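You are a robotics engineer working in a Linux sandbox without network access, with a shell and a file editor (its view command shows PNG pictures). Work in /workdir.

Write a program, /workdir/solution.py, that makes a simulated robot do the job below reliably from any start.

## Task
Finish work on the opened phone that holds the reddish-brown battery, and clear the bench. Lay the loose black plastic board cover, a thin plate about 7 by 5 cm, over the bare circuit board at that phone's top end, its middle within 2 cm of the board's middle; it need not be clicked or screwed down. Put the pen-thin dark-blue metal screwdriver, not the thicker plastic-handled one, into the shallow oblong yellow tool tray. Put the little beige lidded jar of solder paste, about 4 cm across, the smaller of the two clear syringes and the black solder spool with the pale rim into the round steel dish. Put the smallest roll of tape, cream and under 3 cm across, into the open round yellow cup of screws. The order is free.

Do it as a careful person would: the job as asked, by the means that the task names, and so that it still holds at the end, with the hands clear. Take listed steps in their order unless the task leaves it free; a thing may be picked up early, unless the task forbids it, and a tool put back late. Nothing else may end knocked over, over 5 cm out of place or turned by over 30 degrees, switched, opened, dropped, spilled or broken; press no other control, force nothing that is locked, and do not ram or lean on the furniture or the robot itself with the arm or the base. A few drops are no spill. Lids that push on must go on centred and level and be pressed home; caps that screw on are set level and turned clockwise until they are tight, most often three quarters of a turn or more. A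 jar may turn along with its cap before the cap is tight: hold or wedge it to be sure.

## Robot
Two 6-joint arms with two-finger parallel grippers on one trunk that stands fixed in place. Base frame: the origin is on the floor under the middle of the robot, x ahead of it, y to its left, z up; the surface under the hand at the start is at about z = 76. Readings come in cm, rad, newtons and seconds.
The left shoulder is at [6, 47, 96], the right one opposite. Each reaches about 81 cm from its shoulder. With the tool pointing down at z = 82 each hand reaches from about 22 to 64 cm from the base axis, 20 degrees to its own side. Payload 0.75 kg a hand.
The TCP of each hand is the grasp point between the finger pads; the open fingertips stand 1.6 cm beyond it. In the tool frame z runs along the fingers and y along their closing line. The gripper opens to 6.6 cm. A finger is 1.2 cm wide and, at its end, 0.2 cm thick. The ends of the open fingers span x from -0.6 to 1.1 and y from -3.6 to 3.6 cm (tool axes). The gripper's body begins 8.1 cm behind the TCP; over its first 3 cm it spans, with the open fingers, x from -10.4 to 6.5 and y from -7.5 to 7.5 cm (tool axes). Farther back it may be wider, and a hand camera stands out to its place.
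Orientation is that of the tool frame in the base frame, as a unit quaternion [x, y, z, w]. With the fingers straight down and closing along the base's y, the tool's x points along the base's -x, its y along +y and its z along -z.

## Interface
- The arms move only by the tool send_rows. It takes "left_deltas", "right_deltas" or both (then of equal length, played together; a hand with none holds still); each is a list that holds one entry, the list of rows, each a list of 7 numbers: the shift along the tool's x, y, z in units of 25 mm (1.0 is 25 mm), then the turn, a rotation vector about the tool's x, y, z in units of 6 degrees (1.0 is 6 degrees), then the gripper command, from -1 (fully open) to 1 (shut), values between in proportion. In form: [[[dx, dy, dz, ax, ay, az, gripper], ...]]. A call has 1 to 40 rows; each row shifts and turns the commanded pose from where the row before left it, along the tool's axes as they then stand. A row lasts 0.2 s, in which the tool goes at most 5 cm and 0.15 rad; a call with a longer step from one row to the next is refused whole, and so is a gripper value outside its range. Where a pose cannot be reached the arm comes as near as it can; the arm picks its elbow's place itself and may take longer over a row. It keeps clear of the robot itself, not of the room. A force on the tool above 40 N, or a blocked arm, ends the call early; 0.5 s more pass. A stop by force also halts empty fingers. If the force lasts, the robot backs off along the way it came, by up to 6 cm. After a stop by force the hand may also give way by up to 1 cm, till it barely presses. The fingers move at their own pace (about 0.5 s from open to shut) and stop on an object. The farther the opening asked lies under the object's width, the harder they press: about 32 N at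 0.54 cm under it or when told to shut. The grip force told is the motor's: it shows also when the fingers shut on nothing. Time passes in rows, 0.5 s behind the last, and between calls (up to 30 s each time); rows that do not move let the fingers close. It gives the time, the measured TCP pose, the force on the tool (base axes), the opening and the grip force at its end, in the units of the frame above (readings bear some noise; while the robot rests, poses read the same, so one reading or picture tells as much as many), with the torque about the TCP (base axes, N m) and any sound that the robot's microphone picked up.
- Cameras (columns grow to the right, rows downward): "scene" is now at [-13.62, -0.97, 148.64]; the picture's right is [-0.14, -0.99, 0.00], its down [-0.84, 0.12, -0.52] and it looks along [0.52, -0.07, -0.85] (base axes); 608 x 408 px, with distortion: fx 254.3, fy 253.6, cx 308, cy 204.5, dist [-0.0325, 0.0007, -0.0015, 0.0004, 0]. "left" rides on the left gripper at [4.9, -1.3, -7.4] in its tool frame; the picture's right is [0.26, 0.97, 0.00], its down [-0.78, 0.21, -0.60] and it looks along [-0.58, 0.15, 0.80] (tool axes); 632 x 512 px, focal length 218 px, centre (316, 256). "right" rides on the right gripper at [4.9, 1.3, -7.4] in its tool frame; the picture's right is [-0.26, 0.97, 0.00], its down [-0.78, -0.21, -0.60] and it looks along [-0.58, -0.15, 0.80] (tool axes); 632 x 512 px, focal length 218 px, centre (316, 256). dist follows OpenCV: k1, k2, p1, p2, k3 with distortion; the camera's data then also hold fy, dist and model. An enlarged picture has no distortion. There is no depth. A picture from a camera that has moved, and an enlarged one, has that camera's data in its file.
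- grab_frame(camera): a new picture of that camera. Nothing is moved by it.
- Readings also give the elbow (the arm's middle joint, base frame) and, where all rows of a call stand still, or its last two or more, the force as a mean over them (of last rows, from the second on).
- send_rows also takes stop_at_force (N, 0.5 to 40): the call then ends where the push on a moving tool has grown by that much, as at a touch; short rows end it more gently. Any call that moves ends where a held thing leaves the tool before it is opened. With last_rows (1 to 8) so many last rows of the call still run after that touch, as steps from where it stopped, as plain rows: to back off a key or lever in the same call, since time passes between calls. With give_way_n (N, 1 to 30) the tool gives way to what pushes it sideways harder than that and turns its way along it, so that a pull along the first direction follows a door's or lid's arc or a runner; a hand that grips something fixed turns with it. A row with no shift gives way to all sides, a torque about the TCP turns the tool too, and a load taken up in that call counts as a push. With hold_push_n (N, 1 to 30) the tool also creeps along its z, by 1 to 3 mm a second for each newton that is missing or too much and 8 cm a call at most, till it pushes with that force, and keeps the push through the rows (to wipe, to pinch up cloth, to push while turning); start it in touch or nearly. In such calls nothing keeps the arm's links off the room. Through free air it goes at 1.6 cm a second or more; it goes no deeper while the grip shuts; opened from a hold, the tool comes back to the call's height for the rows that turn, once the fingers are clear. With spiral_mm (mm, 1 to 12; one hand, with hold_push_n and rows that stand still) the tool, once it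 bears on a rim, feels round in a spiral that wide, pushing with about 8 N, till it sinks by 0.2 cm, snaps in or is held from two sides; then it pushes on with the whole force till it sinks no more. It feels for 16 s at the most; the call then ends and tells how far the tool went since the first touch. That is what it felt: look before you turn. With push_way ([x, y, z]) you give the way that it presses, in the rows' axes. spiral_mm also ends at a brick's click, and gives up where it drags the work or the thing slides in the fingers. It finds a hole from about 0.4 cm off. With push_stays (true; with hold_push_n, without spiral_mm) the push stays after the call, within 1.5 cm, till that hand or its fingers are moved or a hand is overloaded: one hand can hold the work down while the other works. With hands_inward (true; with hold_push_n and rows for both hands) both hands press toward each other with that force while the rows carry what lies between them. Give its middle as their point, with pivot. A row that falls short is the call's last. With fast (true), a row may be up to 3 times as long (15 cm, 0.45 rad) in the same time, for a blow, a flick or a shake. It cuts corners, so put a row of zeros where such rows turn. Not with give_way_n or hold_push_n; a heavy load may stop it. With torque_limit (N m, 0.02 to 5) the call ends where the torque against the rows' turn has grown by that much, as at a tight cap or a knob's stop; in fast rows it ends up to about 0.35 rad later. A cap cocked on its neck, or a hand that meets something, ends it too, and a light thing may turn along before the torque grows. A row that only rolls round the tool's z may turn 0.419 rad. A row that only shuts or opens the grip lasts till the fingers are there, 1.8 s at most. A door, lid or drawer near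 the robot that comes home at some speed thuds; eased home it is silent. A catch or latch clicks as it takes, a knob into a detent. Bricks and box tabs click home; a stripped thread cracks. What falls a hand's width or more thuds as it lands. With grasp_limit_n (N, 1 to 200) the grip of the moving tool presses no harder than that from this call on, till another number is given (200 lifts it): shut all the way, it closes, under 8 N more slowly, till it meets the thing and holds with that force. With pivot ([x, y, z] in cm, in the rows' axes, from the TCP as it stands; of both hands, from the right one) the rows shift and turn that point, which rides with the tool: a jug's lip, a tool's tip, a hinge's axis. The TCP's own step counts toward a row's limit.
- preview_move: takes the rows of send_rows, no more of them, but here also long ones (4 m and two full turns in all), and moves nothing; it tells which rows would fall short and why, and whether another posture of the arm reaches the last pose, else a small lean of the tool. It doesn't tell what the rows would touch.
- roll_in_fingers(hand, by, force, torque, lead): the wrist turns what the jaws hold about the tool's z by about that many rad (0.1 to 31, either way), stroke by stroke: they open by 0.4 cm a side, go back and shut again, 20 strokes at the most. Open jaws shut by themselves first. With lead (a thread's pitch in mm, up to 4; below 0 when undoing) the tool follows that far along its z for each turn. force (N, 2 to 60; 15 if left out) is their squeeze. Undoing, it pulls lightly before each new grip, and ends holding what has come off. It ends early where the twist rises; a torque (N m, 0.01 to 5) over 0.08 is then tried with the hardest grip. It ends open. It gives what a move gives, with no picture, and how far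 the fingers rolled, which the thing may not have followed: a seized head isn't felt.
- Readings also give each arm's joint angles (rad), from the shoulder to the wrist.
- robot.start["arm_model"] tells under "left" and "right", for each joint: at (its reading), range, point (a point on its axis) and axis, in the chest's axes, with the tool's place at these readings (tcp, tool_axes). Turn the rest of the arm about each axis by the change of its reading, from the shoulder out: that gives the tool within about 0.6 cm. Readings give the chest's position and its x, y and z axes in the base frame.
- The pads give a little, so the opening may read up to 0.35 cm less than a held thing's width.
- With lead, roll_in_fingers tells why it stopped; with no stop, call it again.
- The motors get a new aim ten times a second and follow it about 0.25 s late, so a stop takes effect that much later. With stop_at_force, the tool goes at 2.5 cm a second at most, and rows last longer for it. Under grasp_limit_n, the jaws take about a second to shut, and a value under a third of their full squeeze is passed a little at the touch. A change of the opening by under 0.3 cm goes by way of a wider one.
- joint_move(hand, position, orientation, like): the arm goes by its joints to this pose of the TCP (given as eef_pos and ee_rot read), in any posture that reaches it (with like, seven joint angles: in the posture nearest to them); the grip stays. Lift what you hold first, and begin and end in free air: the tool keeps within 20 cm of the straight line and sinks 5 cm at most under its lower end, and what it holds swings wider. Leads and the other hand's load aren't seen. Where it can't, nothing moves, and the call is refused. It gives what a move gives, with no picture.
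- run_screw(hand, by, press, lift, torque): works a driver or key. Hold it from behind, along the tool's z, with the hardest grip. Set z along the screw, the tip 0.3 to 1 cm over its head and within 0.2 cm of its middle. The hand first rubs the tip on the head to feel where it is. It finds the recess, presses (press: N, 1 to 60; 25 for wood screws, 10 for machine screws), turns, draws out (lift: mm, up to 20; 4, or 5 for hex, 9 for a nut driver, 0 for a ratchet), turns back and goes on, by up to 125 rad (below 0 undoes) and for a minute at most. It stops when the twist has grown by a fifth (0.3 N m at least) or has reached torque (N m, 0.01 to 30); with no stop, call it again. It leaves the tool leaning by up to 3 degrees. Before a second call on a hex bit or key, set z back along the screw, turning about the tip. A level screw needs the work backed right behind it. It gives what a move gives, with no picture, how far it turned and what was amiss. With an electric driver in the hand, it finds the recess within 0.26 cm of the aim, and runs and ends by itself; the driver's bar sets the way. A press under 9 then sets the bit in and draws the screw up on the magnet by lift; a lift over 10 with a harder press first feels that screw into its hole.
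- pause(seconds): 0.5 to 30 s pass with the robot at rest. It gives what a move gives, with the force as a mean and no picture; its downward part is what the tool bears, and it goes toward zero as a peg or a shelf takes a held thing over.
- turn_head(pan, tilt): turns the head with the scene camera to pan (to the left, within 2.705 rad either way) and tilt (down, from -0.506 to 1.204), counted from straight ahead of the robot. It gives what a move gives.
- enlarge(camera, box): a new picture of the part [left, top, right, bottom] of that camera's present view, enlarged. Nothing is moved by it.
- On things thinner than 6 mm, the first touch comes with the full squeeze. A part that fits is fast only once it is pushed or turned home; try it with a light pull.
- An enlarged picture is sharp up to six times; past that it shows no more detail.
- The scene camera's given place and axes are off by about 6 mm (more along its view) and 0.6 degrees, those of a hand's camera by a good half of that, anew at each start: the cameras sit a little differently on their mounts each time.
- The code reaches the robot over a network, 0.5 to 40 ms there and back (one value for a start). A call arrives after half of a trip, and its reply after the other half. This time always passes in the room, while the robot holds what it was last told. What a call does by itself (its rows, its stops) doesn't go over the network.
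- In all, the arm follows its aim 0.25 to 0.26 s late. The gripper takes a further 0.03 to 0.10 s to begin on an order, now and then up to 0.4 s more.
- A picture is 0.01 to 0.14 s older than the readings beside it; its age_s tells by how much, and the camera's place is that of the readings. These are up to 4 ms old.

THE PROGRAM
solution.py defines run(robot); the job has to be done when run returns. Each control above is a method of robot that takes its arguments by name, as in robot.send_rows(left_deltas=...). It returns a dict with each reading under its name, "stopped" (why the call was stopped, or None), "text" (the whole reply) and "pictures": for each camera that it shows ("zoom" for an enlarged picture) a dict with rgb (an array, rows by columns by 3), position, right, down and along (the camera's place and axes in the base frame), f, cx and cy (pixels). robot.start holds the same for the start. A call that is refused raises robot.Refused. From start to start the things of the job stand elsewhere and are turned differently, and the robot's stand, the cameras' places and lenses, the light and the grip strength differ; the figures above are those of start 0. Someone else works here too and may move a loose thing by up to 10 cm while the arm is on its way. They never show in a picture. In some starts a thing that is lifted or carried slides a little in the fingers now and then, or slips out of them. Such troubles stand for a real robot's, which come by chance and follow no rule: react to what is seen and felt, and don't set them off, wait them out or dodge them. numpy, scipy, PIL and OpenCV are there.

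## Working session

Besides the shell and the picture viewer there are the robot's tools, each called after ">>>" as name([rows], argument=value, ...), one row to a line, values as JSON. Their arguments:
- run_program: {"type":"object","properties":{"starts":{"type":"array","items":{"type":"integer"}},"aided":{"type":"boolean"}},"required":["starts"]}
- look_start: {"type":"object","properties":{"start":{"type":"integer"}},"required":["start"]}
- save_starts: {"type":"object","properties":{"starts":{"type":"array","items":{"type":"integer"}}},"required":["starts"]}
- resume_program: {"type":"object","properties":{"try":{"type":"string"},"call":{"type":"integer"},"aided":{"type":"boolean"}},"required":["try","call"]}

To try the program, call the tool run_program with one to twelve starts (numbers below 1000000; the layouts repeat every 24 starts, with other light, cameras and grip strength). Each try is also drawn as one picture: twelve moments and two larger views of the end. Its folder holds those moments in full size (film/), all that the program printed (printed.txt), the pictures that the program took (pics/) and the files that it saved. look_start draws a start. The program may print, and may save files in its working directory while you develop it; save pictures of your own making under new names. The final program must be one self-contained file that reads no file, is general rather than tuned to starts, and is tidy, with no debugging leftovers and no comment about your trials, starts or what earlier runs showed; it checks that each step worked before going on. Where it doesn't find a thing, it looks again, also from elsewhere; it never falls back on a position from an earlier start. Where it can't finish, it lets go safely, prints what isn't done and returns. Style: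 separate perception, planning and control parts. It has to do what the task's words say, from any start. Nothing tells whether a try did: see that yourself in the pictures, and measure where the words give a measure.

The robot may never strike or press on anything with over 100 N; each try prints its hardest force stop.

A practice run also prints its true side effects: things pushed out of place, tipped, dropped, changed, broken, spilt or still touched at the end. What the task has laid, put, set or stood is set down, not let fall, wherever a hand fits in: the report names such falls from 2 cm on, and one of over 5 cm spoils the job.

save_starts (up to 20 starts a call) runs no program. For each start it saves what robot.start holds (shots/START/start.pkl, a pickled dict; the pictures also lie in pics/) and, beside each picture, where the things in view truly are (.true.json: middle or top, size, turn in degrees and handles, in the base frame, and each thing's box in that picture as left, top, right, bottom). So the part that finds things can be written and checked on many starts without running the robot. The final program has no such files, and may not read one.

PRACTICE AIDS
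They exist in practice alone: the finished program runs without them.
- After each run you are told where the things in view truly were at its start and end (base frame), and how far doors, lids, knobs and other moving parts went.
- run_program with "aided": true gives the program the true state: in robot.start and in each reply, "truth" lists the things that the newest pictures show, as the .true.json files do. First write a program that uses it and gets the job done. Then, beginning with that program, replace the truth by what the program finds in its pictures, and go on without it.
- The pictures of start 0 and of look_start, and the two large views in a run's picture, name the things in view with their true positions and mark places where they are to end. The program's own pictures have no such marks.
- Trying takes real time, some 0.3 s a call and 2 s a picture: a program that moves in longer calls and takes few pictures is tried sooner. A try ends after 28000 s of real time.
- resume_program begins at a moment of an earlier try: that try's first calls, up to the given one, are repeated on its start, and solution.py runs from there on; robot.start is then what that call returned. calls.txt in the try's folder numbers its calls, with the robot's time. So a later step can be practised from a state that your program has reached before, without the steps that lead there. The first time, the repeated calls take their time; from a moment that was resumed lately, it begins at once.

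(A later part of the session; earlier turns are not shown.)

```bash
cd /workdir && ls && wc -l src/*.py && cat src/j_job.py
```

```text
__pycache__
build.py
core.py
d10.py
dev.py
ed.py
fr.py
harness.py
lk.py
mkset.py
pics
plot.py
reg0.py
rp.py
runs
set.pkl
shots
slip.txt
solution.py
src
src_old1
src_old2
st.py
start0
stub.py
t1.py
t10.py
t11.py
t12.py
t13.py
t14.py
t15.py
t16.py
t17.py
t18.py
t19.py
t2.py
t20.py
t21.py
t22.py
t23.py
t24.py
t25.py
t26.py
t27.py
t28.py
t29.py
t3.py
t30.py
t31.py
t32.py
t33.py
t34.py
t35.py
t36.py
t37.py
t38.py
t39.py
t4.py
t40.py
t41.py
t42.py
t43.py
t44.py
t5.py
t6.py
t7.py
t8.py
t9.py
truth.py
v
  122 src/a_head.py
  298 src/b_views.py
   77 src/c_edges.py
  140 src/d_kinds.py
  244 src/e_find.py
  101 src/f_hand.py
  169 src/g_model.py
  334 src/h_plan.py
  246 src/i_control.py
  248 src/j_job.py
 1979 total
# ======================================================================================
# Control: bringing one thing to its place
# ======================================================================================

class Transfer:
    """One try at carrying out a plan.

    `missed` lists the sightings by the head that a hand's camera has failed to confirm.
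    """

    def __init__(self, plan, planner, camera, missed):
        self.plan, self.planner, self.camera, self.missed = plan, planner, camera, missed
        self.arm, self.kind = plan.arm, plan.thing.kind
        self.grip = GRIPS[self.kind]
        self.hold = None      # the thing's pose in the tool frame, once it is held
        self.left = None      # the thing, where it was let go or lost
        self.aim = plan.pick.tool   # the planned pose that the hand is making for

    def run(self):
        self.approach()
        try:
            way = self.pick_up()
            try:
                self.bring_over(way)
                self.set_down()
            except Trouble:
                self.put_back(way)
                raise
        finally:
            self.withdraw()

    def look(self):
        load = None if self.hold is None else carry(self.hold, skin(self.kind))
        return self.camera.look(self.planner.survey, load)

    def checked(self, glance, thing):
        """The thing as the glance shows it; the head's word counts if it has said so twice."""
        seen = glance.confirm(thing)
        if seen is None and not any(thing.is_near(other, 0.5) for other in self.missed):
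            self.missed.append(thing)
            raise Trouble(f"the {thing.kind.name} is no longer where it was")
        return seen or thing

    def holds(self):
        return self.grip.fits(self.arm.gap)

    def approach(self):
        hover = shifted(self.plan.pick.tool, HOVER * UP)
        way, clear = self.planner.free_way(self.arm.model, self.arm.pose, hover)
        if not clear:
            raise Trouble(f"the {self.arm.name} hand has no clear way to the {self.kind.name}")
        self.arm.set_gap(self.grip.opening)
        self.arm.follow(way, FREE_PACE)

    def pick_up(self):
        """Grips the thing; gives the way along which to carry it."""
        arm, thing, flat = self.arm, self.plan.thing, self.kind is COVER
        seen = self.checked(self.look(), thing)
        correction = seen.pose @ inverse(thing.pose)
        goal = correction @ self.plan.pick.tool
        arm.move(shifted(goal, 3.5 * UP), shifted(goal, 1.8 * UP))
        self.checked(self.look(), seen)
        # A flat thing is gripped with the tips pressed on the bench.
        if arm.lower(shifted(goal, -0.15 * flat * UP)) > 0.8:
            raise Trouble(f"the fingers can't get down beside the {self.kind.name}")
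        arm.set_gap(0, self.grip.force)
        if not self.holds():
            arm.set_gap(self.grip.opening)
            raise Trouble(f"the fingers got no good hold of the {self.kind.name}")
        self.hold = inverse(arm.pose) @ correction @ self.plan.pick.thing
        self.hold[1, 3] = 0
        return self.planner.carry_way(self.plan, arm.pose, self.hold)[0]

    def bring_over(self, way):
        """Lifts the thing and carries it over its place, checking the hold after either."""
        for leg, touching in ((way[:3], True), (way[2:], False)):
            self.arm.follow(leg, CARRY_PACE, touching)
            if not self.holds():
                raise Trouble(f"the {self.kind.name} slipped out of the fingers")
            self.aim = self.plan.put.tool

    def set_down(self):
        self.checked(self.look(), self.plan.target)
        if self.arm.lower(shifted(self.plan.put.thing @ inverse(self.hold), 0.1 * UP)) > 1.3:
            raise Trouble(f"the {self.kind.name} can't be lowered to its place")
        self.let_go()

    def let_go(self):
        self.left = Thing.at(self.kind, self.arm.pose @ self.hold)
        self.arm.ease()
        self.hold = None
        self.arm.set_gap(self.grip.release)

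    def put_back(self, way):
        """Brings a thing that is still held back to where it lay, and lets go."""
        for _ in range(2):
            with suppress(Trouble):
                if self.hold is not None:
                    self.arm.set_gap(0, self.grip.force)
                if self.hold is not None and self.holds():
                    back = way[nearest_of(way, self.arm.pose)::-1]
                    self.arm.follow([self.arm.pose, *back], SLOW_PACE, touching=True)
                break
        if self.hold is not None:
            self.let_go()

    def withdraw(self):
        with suppress(Trouble):
            self.arm.move(shifted(self.arm.pose, HOVER * UP))
            self.look()


# ======================================================================================
# The job
# ======================================================================================

# The syringe may lean on the spool, and the screwdriver may lie against the tape.
TARGETS = {SCREWDRIVER: TRAY, TAPE: CUP, COVER: PHONE, SYRINGE: DISH, JAR: DISH, SPOOL: DISH}
MOST_TRIES = 8
# From where the head and the hands look for a thing that the usual survey doesn't show.
OTHER_AIMS = (((0.0, -0.85), 0.85), ((0.85, 0.0), 1.0))
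LOOKOUTS = ((31, 9), (42, 9))


def is_placed(thing, target):
    if target.kind is PHONE:
        return np.linalg.norm((thing.position - carry(target.pose, BOARD_MIDDLE))[:2]) < 1.5
    return target.outside(carry(thing.pose, skin(thing.kind))).max() < 0.6


class Job:
    """Works through the things, and judges by a new survey after each try what is left to do."""

    def __init__(self, robot):
        self.head = Head(robot)
        self.arms = [Arm(robot, name) for name in HANDS]
        self.cameras = {arm: HandCamera(robot, arm) for arm in self.arms}
        self.room = self.survey = self.planner = None
        self.tries = dict.fromkeys(TARGETS, 0)
        self.troubles = {}
        self.shunned = {kind: [] for kind in TARGETS}   # tool poses at which a try has failed
        self.missed = []
        self.let_go = {}   # things that were let go in their targets, each with its target then

    def begin(self):
        for arm in self.arms:
            self.cameras[arm].calibrate()
            joints = joint_way(arm.model, [arm.pose, park_pose(arm)])
            arm.follow(arm.model.forward(joints)[0], FREE_PACE)
        self.room, self.survey = self.head.first_look()

    def park(self):
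        for arm in self.arms * 3:
            if not arm.is_at(park_pose(arm), 5.0):
                with suppress(Trouble):
                    way, _ = self.planner.free_way(arm.model, arm.pose, park_pose(arm))
                    arm.follow(way, FREE_PACE)

    def whereabouts(self, kind):
        """The thing as the survey shows it, or else where it went out of sight in its target."""
        seen, target = self.survey.find(kind), self.survey.find(TARGETS[kind])
        if seen is not None or kind not in self.let_go:
            return seen
        thing, target_then = self.let_go[kind]
        shift = (target or target_then).position - target_then.position
        return replace(thing, position=thing.position + shift)

    def is_done(self, kind):
        thing, target = self.whereabouts(kind), self.survey.find(TARGETS[kind])
        if target is None and kind in self.let_go:
            target = self.let_go[kind][1]
        return thing is not None and target is not None and is_placed(thing, target)

    def sightings(self, kind):
        """What the survey, then other views of the head, then the hands' cameras show of a thing."""
        yield self.survey.find(kind)
        for aim in OTHER_AIMS:
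            yield self.head.survey(self.survey.first, *aim).find(kind)
        for arm, (x, y) in product(self.arms, LOOKOUTS):
            lookout = pose_of((x, y * np.sign(arm.model.shoulder[1]), BENCH_Z + 16), DOWN)
            way, clear = self.planner.free_way(arm.model, arm.pose, lookout)
            if clear:
                arm.follow(way, FREE_PACE)
                seen = self.cameras[arm].look(self.survey).find(kind)
                self.park()
                yield seen

    def search(self, kind):
        seen = next(filter(None, self.sightings(kind)), None)
        if seen is None:
            raise Lost(f"the {kind.name} is nowhere to be seen")
        self.survey.things[kind] = seen
        return seen

    def attempt(self, kind):
        self.planner = Planner(self.survey, self.room)
        thing, target = self.search(kind), self.search(TARGETS[kind])
        if is_placed(thing, target):
            self.let_go[kind] = thing, target
            return
        self.let_go.pop(kind, None)
        self.planner = Planner(self.survey, self.room)
        others = [self.whereabouts(other) for other in TARGETS if other is not kind]
        contents = [other for other in others if other and target.outside(other.position) < 0]
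        plan = self.planner.plan(self.arms, thing, target, contents, self.shunned[kind])
        transfer = Transfer(plan, self.planner, self.cameras[plan.arm], self.missed)
        try:
            transfer.run()
        except Trouble:
            self.shunned[kind].append(transfer.aim)
            raise
        finally:
            if transfer.left is not None and is_placed(transfer.left, target):
                self.let_go[kind] = transfer.left, target

    def next_kind(self):
        """The next thing to bring; one that has failed twice waits for the others."""
        due = [kind for kind in TARGETS if self.tries[kind] < MOST_TRIES and not self.is_done(kind)]
        return min(due, key=lambda kind: self.tries[kind] // 2, default=None)

    def work(self):
        self.begin()
        while kind := self.next_kind():
            self.tries[kind] += 1
            try:
                self.attempt(kind)
            except Trouble as trouble:
                self.troubles[kind] = str(trouble)
                self.tries[kind] += isinstance(trouble, Lost)
            self.park()
            self.survey = self.head.survey(self.survey.first)

    def report(self):
        undone = [kind for kind in TARGETS if self.survey is None or not self.is_done(kind)]
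        for kind in undone:
            why = self.troubles.get(kind, "it was not seen in its place")
            print(f"Not done: the {kind.name} to the {TARGETS[kind].name} ({why}).")
        if not undone:
            print("All six things are in their places.")


def run(robot):
    job = Job(robot)
    try:
        job.work()
    except Trouble as trouble:
        print(f"The work had to end: {trouble}.")
    job.report()
```

```bash
cd /workdir && cat src/a_head.py src/b_views.py src/c_edges.py
```

```text
"""Finish the opened phone and clear the repair bench with a two-armed robot.

The file has four parts:
  perception  head-camera stereo, finding things, fixing the hand's true pose by its camera
  planning    arm kinematics, clearance, choice of hand, grasp, place and way
  control     friction-compensated arm moves, guarded descents and the grippers
  job         the six pick-and-place steps, each checked and repeated where it failed

Lengths are in cm, angles in rad, poses are 4 x 4 matrices in the base frame.
"""
from contextlib import suppress
from copy import copy
from dataclasses import dataclass, replace
from functools import cached_property
from itertools import filterfalse, product

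import cv2
import numpy as np
from scipy import ndimage
from scipy.optimize import least_squares
from scipy.spatial import KDTree
from scipy.spatial.transform import Rotation

BENCH_Z = 76.0
BENCH_MIDDLE, BENCH_HALF = (43.5, 0.0), (22.5, 32.0)   # the part that the hands can reach
UP = np.array([0.0, 0.0, 1.0])
HANDS = ("left", "right")
DOWN = np.diag([-1.0, 1.0, -1.0])   # the fingers point down and close along y


class Trouble(Exception):
    """A step did not work out; it may be tried again."""


class Lost(Trouble):
    """No view shows a thing."""


# ======================================================================================
# Geometry
# ======================================================================================

def turn(vector):
    """Rotation matrix of a rotation vector."""
    return cv2.Rodrigues(np.asarray(vector, float))[0]


def turns(axis, angles):
    return Rotation.from_rotvec(np.multiply.outer(angles, axis)).as_matrix()


def turn_vector(rotation):
    return Rotation.from_matrix(rotation).as_rotvec()


def pose_of(position, rotation=None):
    """The pose, or the stack of poses, with that position and rotation."""
    rotation = np.eye(3) if rotation is None else rotation
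    pose = np.zeros(np.broadcast_shapes(np.shape(position)[:-1], rotation.shape[:-2]) + (4, 4))
    pose[..., :3, :3], pose[..., :3, 3], pose[..., 3, 3] = rotation, position, 1
    return pose


def inverse(pose):
    rotation = pose[:3, :3].T
    return pose_of(-rotation @ pose[:3, 3], rotation)


def carry(pose, points):
    """Points of a frame, given in the frame that its pose is given in."""
    return np.asarray(points, float) @ pose[:3, :3].T + pose[:3, 3]


def carry_all(poses, points):
    """The points under each of a stack of poses."""
    return points @ poses[:, :3, :3].transpose(0, 2, 1) + poses[:, None, :3, 3]


def shifted(pose, shift):
    return pose_of(pose[..., :3, 3] + shift, pose[..., :3, :3])


def pose_gap(start, end):
    """Distance and angle between two poses."""
    return (np.linalg.norm(end[:3, 3] - start[:3, 3]),
            np.linalg.norm(turn_vector(start[:3, :3].T @ end[:3, :3])))


def nearest_of(poses, pose):
    return np.argmin(np.linalg.norm(poses[:, :3, 3] - pose[:3, 3], axis=1))


def between(start, end, part):
    twist = turn_vector(start[:3, :3].T @ end[:3, :3])
    return pose_of(start[:3, 3] + part * (end[:3, 3] - start[:3, 3]),
                   start[:3, :3] @ turn(part * twist))


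def line_of(start, end, stride=1.0):
    """Poses on the straight way from start to end; 1 cm counts as much as 0.04 rad."""
    distance, angle = pose_gap(start, end)
    count = int(max(distance, angle / 0.04) / stride) + 1
    return np.array([between(start, end, part) for part in np.linspace(0, 1, count + 1)])


def lines_through(*poses, stride=1.0):
    lines = [line_of(start, end, stride)[1:] for start, end in zip(poses[:-1], poses[1:])]
    return np.concatenate([[poses[0]], *lines])


def unit(vectors):
    return vectors / np.linalg.norm(vectors, axis=-1, keepdims=True)


def heading(angle):
    return np.array([np.cos(angle), np.sin(angle), 0.0])


def wrapped(angle, period=2 * np.pi):
    return (angle + period / 2) % period - period / 2


# ======================================================================================
# Perception: pictures, top views and stereo
# ======================================================================================

class Grid:
    """A level raster. Its rows run along the heading `angle`, its columns to the left."""

    def __init__(self, centre, half_size, step, angle=0.0):
        self.step = step
        self.shape = tuple(2 * int(round(half / step)) + 1 for half in half_size)
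        axes = step * np.column_stack([heading(angle + np.pi / 2)[:2], heading(angle)[:2]])
        middle = (np.array(self.shape[::-1]) - 1) / 2
        self.matrix = np.eye(3)
        self.matrix[:2, :2] = axes
        self.matrix[:2, 2] = np.asarray(centre[:2]) - axes @ middle

    def points(self, cells, z=BENCH_Z):
        """Base-frame points of (column, row) cells."""
        flat = np.asarray(cells, float) @ self.matrix[:2, :2].T + self.matrix[:2, 2]
        return np.concatenate([flat, np.broadcast_to(z, flat.shape[:-1])[..., None]], -1)

    def cells(self, points):
        back = np.linalg.inv(self.matrix)
        return np.asarray(points)[..., :2] @ back[:2, :2].T + back[:2, 2]

    def all_points(self, z=BENCH_Z):
        return self.points(np.moveaxis(np.indices(self.shape)[::-1], 0, -1), z)

    def sample(self, layer, points):
        """The layer's values in the cells nearest to the points."""
        cells = np.rint(self.cells(points)).astype(int)
        return layer[np.clip(cells[..., 1], 0, self.shape[0] - 1),
                     np.clip(cells[..., 0], 0, self.shape[1] - 1)]


@dataclass(frozen=True, eq=False)
class View:
    """A picture with its pinhole camera; `free` marks the pixels that show the room."""
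    rgb: np.ndarray
    lens: np.ndarray
    pose: np.ndarray
    free: np.ndarray

    @classmethod
    def of(cls, picture):
        lens = np.array([[picture["f"], 0, picture["cx"] - 0.5],
                         [0, picture["f"], picture["cy"] - 0.5], [0, 0, 1]])
        axes = np.column_stack([picture[name] for name in ("right", "down", "along")])
        pose = pose_of(picture["position"], Rotation.from_matrix(axes).as_matrix())
        rgb = np.ascontiguousarray(picture["rgb"], np.uint8)
        return cls(rgb, lens, pose, np.full(rgb.shape[:2], 255, np.uint8))

    @classmethod
    def mosaic(cls, tiles):
        """One view out of enlargements that were taken from the same place."""
        focal = min(tile.lens[0, 0] for tile in tiles)
        lens = np.diag([focal, focal, 1.0])
        corners = np.vstack([
            np.array([[0, 0, 1], [*tile.free.shape[::-1], 1]]) @ (lens @ np.linalg.inv(tile.lens)).T
            for tile in tiles])[:, :2]
        lens[:2, 2] = -corners.min(0)
        size = tuple(np.ptp(corners, axis=0).astype(int))
        rgb, free = np.zeros((size[1], size[0], 3), np.uint8), np.zeros(size[::-1], np.uint8)
        for tile in tiles:
            warp = (lens @ tile.pose[:3, :3].T @ tiles[0].pose[:3, :3] @ np.linalg.inv(tile.lens))
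            inside = cv2.warpPerspective(tile.free, warp, size)
            inside = cv2.erode(inside, np.ones((5, 5), np.uint8)) == 255
            rgb[inside] = cv2.warpPerspective(tile.rgb, warp, size, flags=cv2.INTER_CUBIC)[inside]
            free[inside] = 255
        return cls(rgb, lens, tiles[0].pose, free)

    @property
    def position(self):
        return self.pose[:3, 3]

    def at(self, pose):
        return replace(self, pose=pose)

    def nudged(self, step):
        return self.at(self.pose @ pose_of(step[:3], turn(step[3:])))

    def project(self, points):
        local = carry(inverse(self.pose), points) @ self.lens.T
        return local[..., :2] / np.maximum(local[..., 2:], 1e-3)

    def shows(self, points):
        columns, rows = np.rint(self.project(points)).astype(int).T
        height, width = self.free.shape
        inside = (columns >= 0) & (columns < width) & (rows >= 0) & (rows < height)
        return inside & (self.free[rows * inside, columns * inside] > 0)

    def without(self, points):
        """The view with the body masked that the points span."""
        free = self.free.copy()
        cv2.fillConvexPoly(free, cv2.convexHull(np.rint(self.project(points)).astype(np.int32)), 0)
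        return replace(self, free=free)

    def rays(self, pixels):
        local = (np.asarray(pixels, float) - self.lens[:2, 2]) / self.lens[0, 0]
        return np.concatenate([local, np.ones_like(local[..., :1])], -1) @ self.pose[:3, :3].T

    def hit(self, pixels, z=BENCH_Z):
        """Where the pixels' rays meet the level z."""
        rays = self.rays(pixels)
        return self.position + rays * ((z - self.position[2]) / rays[..., 2])[..., None]

    def slide(self, points, z):
        """The points, moved along their lines of sight to the level z."""
        rays = np.asarray(points) - self.position
        return self.position + rays * ((z - self.position[2]) / rays[..., 2])[..., None]

    def top_view(self, grid, z=BENCH_Z):
        """The picture laid on the level z, and the cells that it covers."""
        lift = np.vstack([grid.matrix[:2], [0, 0, z]]) - np.outer(self.position, [0, 0, 1])
        warp = self.lens @ self.pose[:3, :3].T @ lift
        rows, columns = grid.shape
        middle = grid.points([columns / 2, rows / 2], z)
        scale = grid.step * self.lens[0, 0] / np.linalg.norm(middle - self.position)
        rgb = cv2.GaussianBlur(self.rgb, (0, 0), 0.35 * scale) if scale > 1.5 else self.rgb
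        flags = cv2.INTER_LINEAR | cv2.WARP_INVERSE_MAP
        seen = cv2.warpPerspective(self.free, warp, (columns, rows), flags=flags) == 255
        seen &= warp[2, 0] * np.arange(columns) + warp[2, 1] * np.arange(rows)[:, None] > -warp[2, 2]
        return cv2.warpPerspective(rgb, warp, (columns, rows), flags=flags), seen


def texture(rgb, fine=0.7, coarse=4.0):
    """The picture's detail, freed of its light and shade and evened in contrast."""
    grey = np.log(cv2.cvtColor(rgb, cv2.COLOR_RGB2GRAY).astype(np.float32) + 12)
    detail = cv2.GaussianBlur(grey, (0, 0), fine) - cv2.GaussianBlur(grey, (0, 0), coarse)
    return detail / np.sqrt(cv2.GaussianBlur(detail * detail, (0, 0), coarse) + 0.02 ** 2)


def peak_of(scores):
    """(column, row) of the highest score, to a fraction of a cell; None on the border."""
    column, row = cv2.minMaxLoc(scores)[3]
    if not (0 < row < scores.shape[0] - 1 and 0 < column < scores.shape[1] - 1):
        return None
    near = scores[row - 1:row + 2, column - 1:column + 2].astype(float)
    slope = np.array([near[1, 2] - near[1, 0], near[2, 1] - near[0, 1]]) / 2
    mixed = (near[2, 2] + near[0, 0] - near[0, 2] - near[2, 0]) / 4
    bend = np.array([[near[1, 0] + near[1, 2] - 2 * near[1, 1], mixed],
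                     [mixed, near[0, 1] + near[2, 1] - 2 * near[1, 1]]])
    if np.linalg.eigvalsh(bend)[1] > -1e-6:
        return None
    return np.array([column, row]) - np.clip(np.linalg.solve(bend, slope), -1, 1)


def match_patches(first, second, grid, half, reach, stride, least=0.55):
    """Bench-level points where two views show the same patch of texture."""
    (one, seen_one), (other, seen_other) = first.top_view(grid), second.top_view(grid)
    one, other = texture(one), texture(other)
    window = np.ones((2 * half + 1, 2 * half + 1), np.uint8)
    usable = cv2.erode((seen_one & seen_other).astype(np.uint8), window)
    usable &= cv2.cornerMinEigenVal(one, 2 * half + 1) > 0.004
    edge = half + reach
    pairs = []
    for row in range(edge, grid.shape[0] - edge, stride):
        for column in range(edge, grid.shape[1] - edge, stride):
            if not usable[row, column]:
                continue
            scores = cv2.matchTemplate(
                other[row - edge:row + edge + 1, column - edge:column + edge + 1],
                one[row - half:row + half + 1, column - half:column + half + 1],
                cv2.TM_CCOEFF_NORMED)
            peak = peak_of(scores) if scores.max() > least else None
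            if peak is not None:
                pairs.append([(column, row), peak + (column - reach, row - reach)])
    points = grid.points(np.reshape(pairs, (-1, 2, 2)))
    return points[:, 0], points[:, 1]


def robust_fit(misfit, spread, scales, start=None, below=1.0):
    """Parameters near zero (within `spread`) that make most rows of misfit() small.

    Rows larger than the scale count ever less; negative entries may be `below` times as large.
    """
    guess = np.zeros(len(spread)) if start is None else start.copy()
    for scale in scales:
        for _ in range(3):
            errors = misfit(guess)
            slopes = np.stack([(misfit(guess + step) - errors).ravel()
                               for step in np.diag(spread) * 1e-3], 1) * 1e3
            size = np.sum(np.where(errors < 0, errors / below, errors) ** 2, 1) / scale ** 2
            weights = np.repeat((1 + size) ** -2 / scale ** 2, errors.shape[1])
            normal = slopes.T @ (slopes * weights[:, None]) + np.eye(len(spread))
            pull = slopes.T @ (weights * errors.ravel()) + guess / spread
            guess = guess - spread * np.linalg.solve(normal, pull)
    return guess


def pair_misfit(left, right, pixels_left, pixels_right):
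    """How far matched rays miss each other on the bench: across and along the baseline."""
    gap = right.hit(pixels_right) - left.hit(pixels_left)
    along = unit(left.position - right.position)
    return gap @ np.column_stack([np.cross(UP, along), along])


def calibrate_head(pairs):
    """The head camera's error on its mount, as a step along its own axes.

    Each pair of views is from one tilt and two pans, and there are two tilts. A pair's rays must
    meet, and for the bare bench they must meet at its level; much lies above that, nothing below.
    """
    spread, error = np.array([0.5, 0.5, 0.9, 0.007, 0.007, 0.007]), np.zeros(6)
    for step, reach, stride, scales in ((0.16, 14, 12, (0.5, 0.2, 0.1, 0.05)),
                                        (0.07, 5, 16, (0.05, 0.03, 0.02, 0.02))):
        grid, matches = Grid(BENCH_MIDDLE, BENCH_HALF, step), []
        for pair in pairs:
            left, right = (view.nudged(error) for view in pair)
            here, there = match_patches(left, right, grid, 9, reach, stride)
            matches.append((left.project(here), right.project(there)))
        if sum(len(pixels) for pixels, _ in matches) < 200:
            raise Trouble("the head camera's views of the bench do not match")

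        def misfit(trial):
            return np.concatenate([pair_misfit(left.nudged(trial), right.nudged(trial), *pixels)
                                   for (left, right), pixels in zip(pairs, matches)])

        error = robust_fit(misfit, spread, scales, error, below=np.array([1.0, 3.0]))
    return error


def disparities(left, right, least, count):
    """By how many columns each pixel lies further left in the right picture; NaN if unsure.

    Each picture is given as its pixels and the mask of those that show something.
    """
    margin = count + max(least, 0)
    pictures = [np.pad(np.clip(128 + 45 * texture(rgb, 0.6, 6.0), 0, 255).astype(np.uint8),
                       ((0, 0), (margin, 8))) for rgb, _ in (left, right)]
    matcher = cv2.StereoSGBM_create(
        minDisparity=least, numDisparities=count, blockSize=5, P1=400, P2=3200, disp12MaxDiff=1,
        preFilterCap=63, uniquenessRatio=12, speckleWindowSize=120, speckleRange=1)
    shift = (matcher.compute(*pictures)[:, margin:-8] / 16).astype(np.float32)
    seen_left, seen_right = (cv2.erode(seen.astype(np.uint8), np.ones((17, 17), np.uint8))
                             for _, seen in (left, right))
    sure = (shift >= least) & (seen_left > 0)
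    one, other = texture(left[0]), texture(right[0])
    rows, columns = np.indices(shift.shape, np.float32)

    def mean(layer):
        return cv2.GaussianBlur(layer, (0, 0), 2.5)

    slope = cv2.Sobel(one, cv2.CV_32F, 1, 0, scale=1 / 8)
    for _ in range(2):
        moved = cv2.remap(other, columns - shift, rows, cv2.INTER_CUBIC)
        aim = shift * slope * slope + (moved - one) * slope
        better = mean(aim * sure) / (mean(slope * slope * sure) + 1e-6)
        shift = np.where(np.abs(better - shift) < 0.7, better, shift)
    moved = cv2.remap(other, columns - shift, rows, cv2.INTER_CUBIC)
    sure &= cv2.remap(seen_right, columns - shift, rows, cv2.INTER_NEAREST) > 0
    sure &= mean(one * moved) > 0.7 * np.sqrt(mean(one * one) * mean(moved * moved))
    sure &= mean(slope * slope) > 0.004
    return np.where(sure, shift, np.nan)


def bench_heights(left, right, grid, highest=22.0):
    """Height over the bench of what each cell of the left top view shows; NaN if unsure.

    The grid's columns must run along the line from the right camera to the left one.
    """
    base, above = np.linalg.norm(left.position - right.position), left.position[2] - BENCH_Z
    count = 16 * int(np.ceil((base * highest / (above - highest) / grid.step + 4) / 16))
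    mirrored = [[np.ascontiguousarray(layer[:, ::-1]) for layer in view.top_view(grid)]
                for view in (left, right)]
    shift = disparities(*mirrored, -3, count)[:, ::-1] * grid.step
    return above * shift / (base + shift)


def room_points(left, right, focal=560.0, nearest=35.0, farthest=140.0):
    """The points of the room that two views agree on."""
    base = np.linalg.norm(right.position - left.position)
    across = unit(right.position - left.position)
    down = unit(np.cross(left.pose[:3, 2] + right.pose[:3, 2], across))
    axes = np.column_stack([across, down, np.cross(across, down)])
    size = int(1.7 * focal), int(1.5 * focal)
    lens = np.array([[focal, 0, size[0] / 2], [0, focal, size[1] / 2], [0, 0, 1]])
    pictures = []
    for view in (left, right):
        warp = lens @ axes.T @ view.pose[:3, :3] @ np.linalg.inv(view.lens)
        pictures.append((cv2.warpPerspective(view.rgb, warp, size),
                         cv2.warpPerspective(view.free, warp, size) == 255))
    least = int(focal * base / farthest)
    shift = disparities(*pictures, least, 16 * int((focal * base / nearest - least) / 16 + 1))
    rows, columns = np.nonzero(np.isfinite(shift))
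    rays = np.column_stack([columns, rows, np.ones(len(rows))]) @ (axes @ np.linalg.inv(lens)).T
    return left.position + rays * (focal * base / shift[rows, columns])[:, None]


def without_strays(points, cell, least):
    """The points that have at least so many others in the cells round them."""
    cells = np.floor((points - points.min(0)) / cell).astype(int)
    counts = np.zeros(cells.max(0) + 1, np.float32)
    np.add.at(counts, tuple(cells.T), 1)
    near = 27 * ndimage.uniform_filter(counts, 3, mode="constant")
    return points[(near[tuple(cells.T)] >= least) & (counts[tuple(cells.T)] >= least / 10)]


# ======================================================================================
# Perception: colours and edges
# ======================================================================================

# The darker third of the bench's wood, in the light that all colours below are given for.
WOOD = np.array([72.0, 54.0, 37.0])


def darker_third(top_view):
    rgb, seen = top_view
    return np.maximum(np.percentile(rgb[seen], 30, axis=0), 1)


def shade_and_hue(rgb):
    red, green, blue = np.moveaxis(np.log(np.asarray(rgb, np.float32) + 10), -1, 0)
    return np.stack([(red + green + blue) / 3, red - green, blue - green], -1)


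@dataclass(frozen=True)
class Colour:
    """A colour, with how far its brightness and its hue may stray (as log ratios)."""
    rgb: tuple
    shade_spread: float
    hue_spread: float

    def likeness(self, shades, gain):
        """How well (0 to 1) pixels fit, in a camera whose channels have that gain and clip."""
        off = shades - shade_and_hue(np.minimum(gain * self.rgb, 255))
        off /= np.float32([self.shade_spread, self.hue_spread, self.hue_spread])
        return 1 / (1 + np.sum(off * off, -1) ** 2)


class Edges:
    """Scores lines in space by the colour steps that a view shows across them."""

    def __init__(self, view, blur=0.9):
        self.view = view
        smooth = cv2.GaussianBlur(np.sqrt(view.rgb.astype(np.float32) + 4), (0, 0), blur)
        free = (view.free > 0)[..., None]
        self.steps = [cv2.Sobel(smooth, cv2.CV_32F, *order, scale=blur / 8) * free
                      for order in ((1, 0), (0, 1))]

    def strength(self, pieces):
        """Edge strength (0 to 1) of short pieces, given as (trials, count, 2 ends, 3)."""
        ends = self.view.project(pieces).astype(np.float32)
        middle, along = ends.mean(-2), ends[..., 1, :] - ends[..., 0, :]
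        along /= np.linalg.norm(along, axis=-1, keepdims=True) + 1e-9
        right, down = (cv2.remap(step, middle, None, cv2.INTER_LINEAR) for step in self.steps)
        across = np.linalg.norm(right * along[..., 1:] - down * along[..., :1], axis=-1)
        lengthwise = np.linalg.norm(right * along[..., :1] + down * along[..., 1:], axis=-1)
        clean = np.maximum(across - lengthwise, 0)
        return clean / (clean + 0.5)


def pieces_of(corners, spacing=0.25):
    """A line through the corners, cut into short pieces."""
    cut = []
    for start, end in zip(corners[:-1], corners[1:]):
        count = int(np.ceil(np.linalg.norm(np.subtract(end, start)) / spacing))
        points = np.linspace(start, end, count + 1)
        cut.append(np.stack([points[:-1], points[1:]], 1))
    return np.concatenate(cut)


def climb(score, reach, step, rounds=4):
    """The parameters within `reach` of zero with the best score: a raster, then finer ones."""
    best, reach, step = np.zeros(len(reach)), np.array(reach, float), np.array(step, float)
    for _ in range(rounds):
        axes = [np.arange(-count, count + 1) * by for count, by in zip(np.rint(reach / step), step)]
        trials = best + np.stack(np.meshgrid(*axes, indexing="ij"), -1).reshape(-1, len(best))
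        parts = np.array_split(trials, len(trials) // 500 + 1)
        scores = np.concatenate([score(part) for part in parts])
        best = trials[np.argmax(scores)]
        reach, step = np.minimum(reach, step / 2), step / 2
    return best, scores.max()
```

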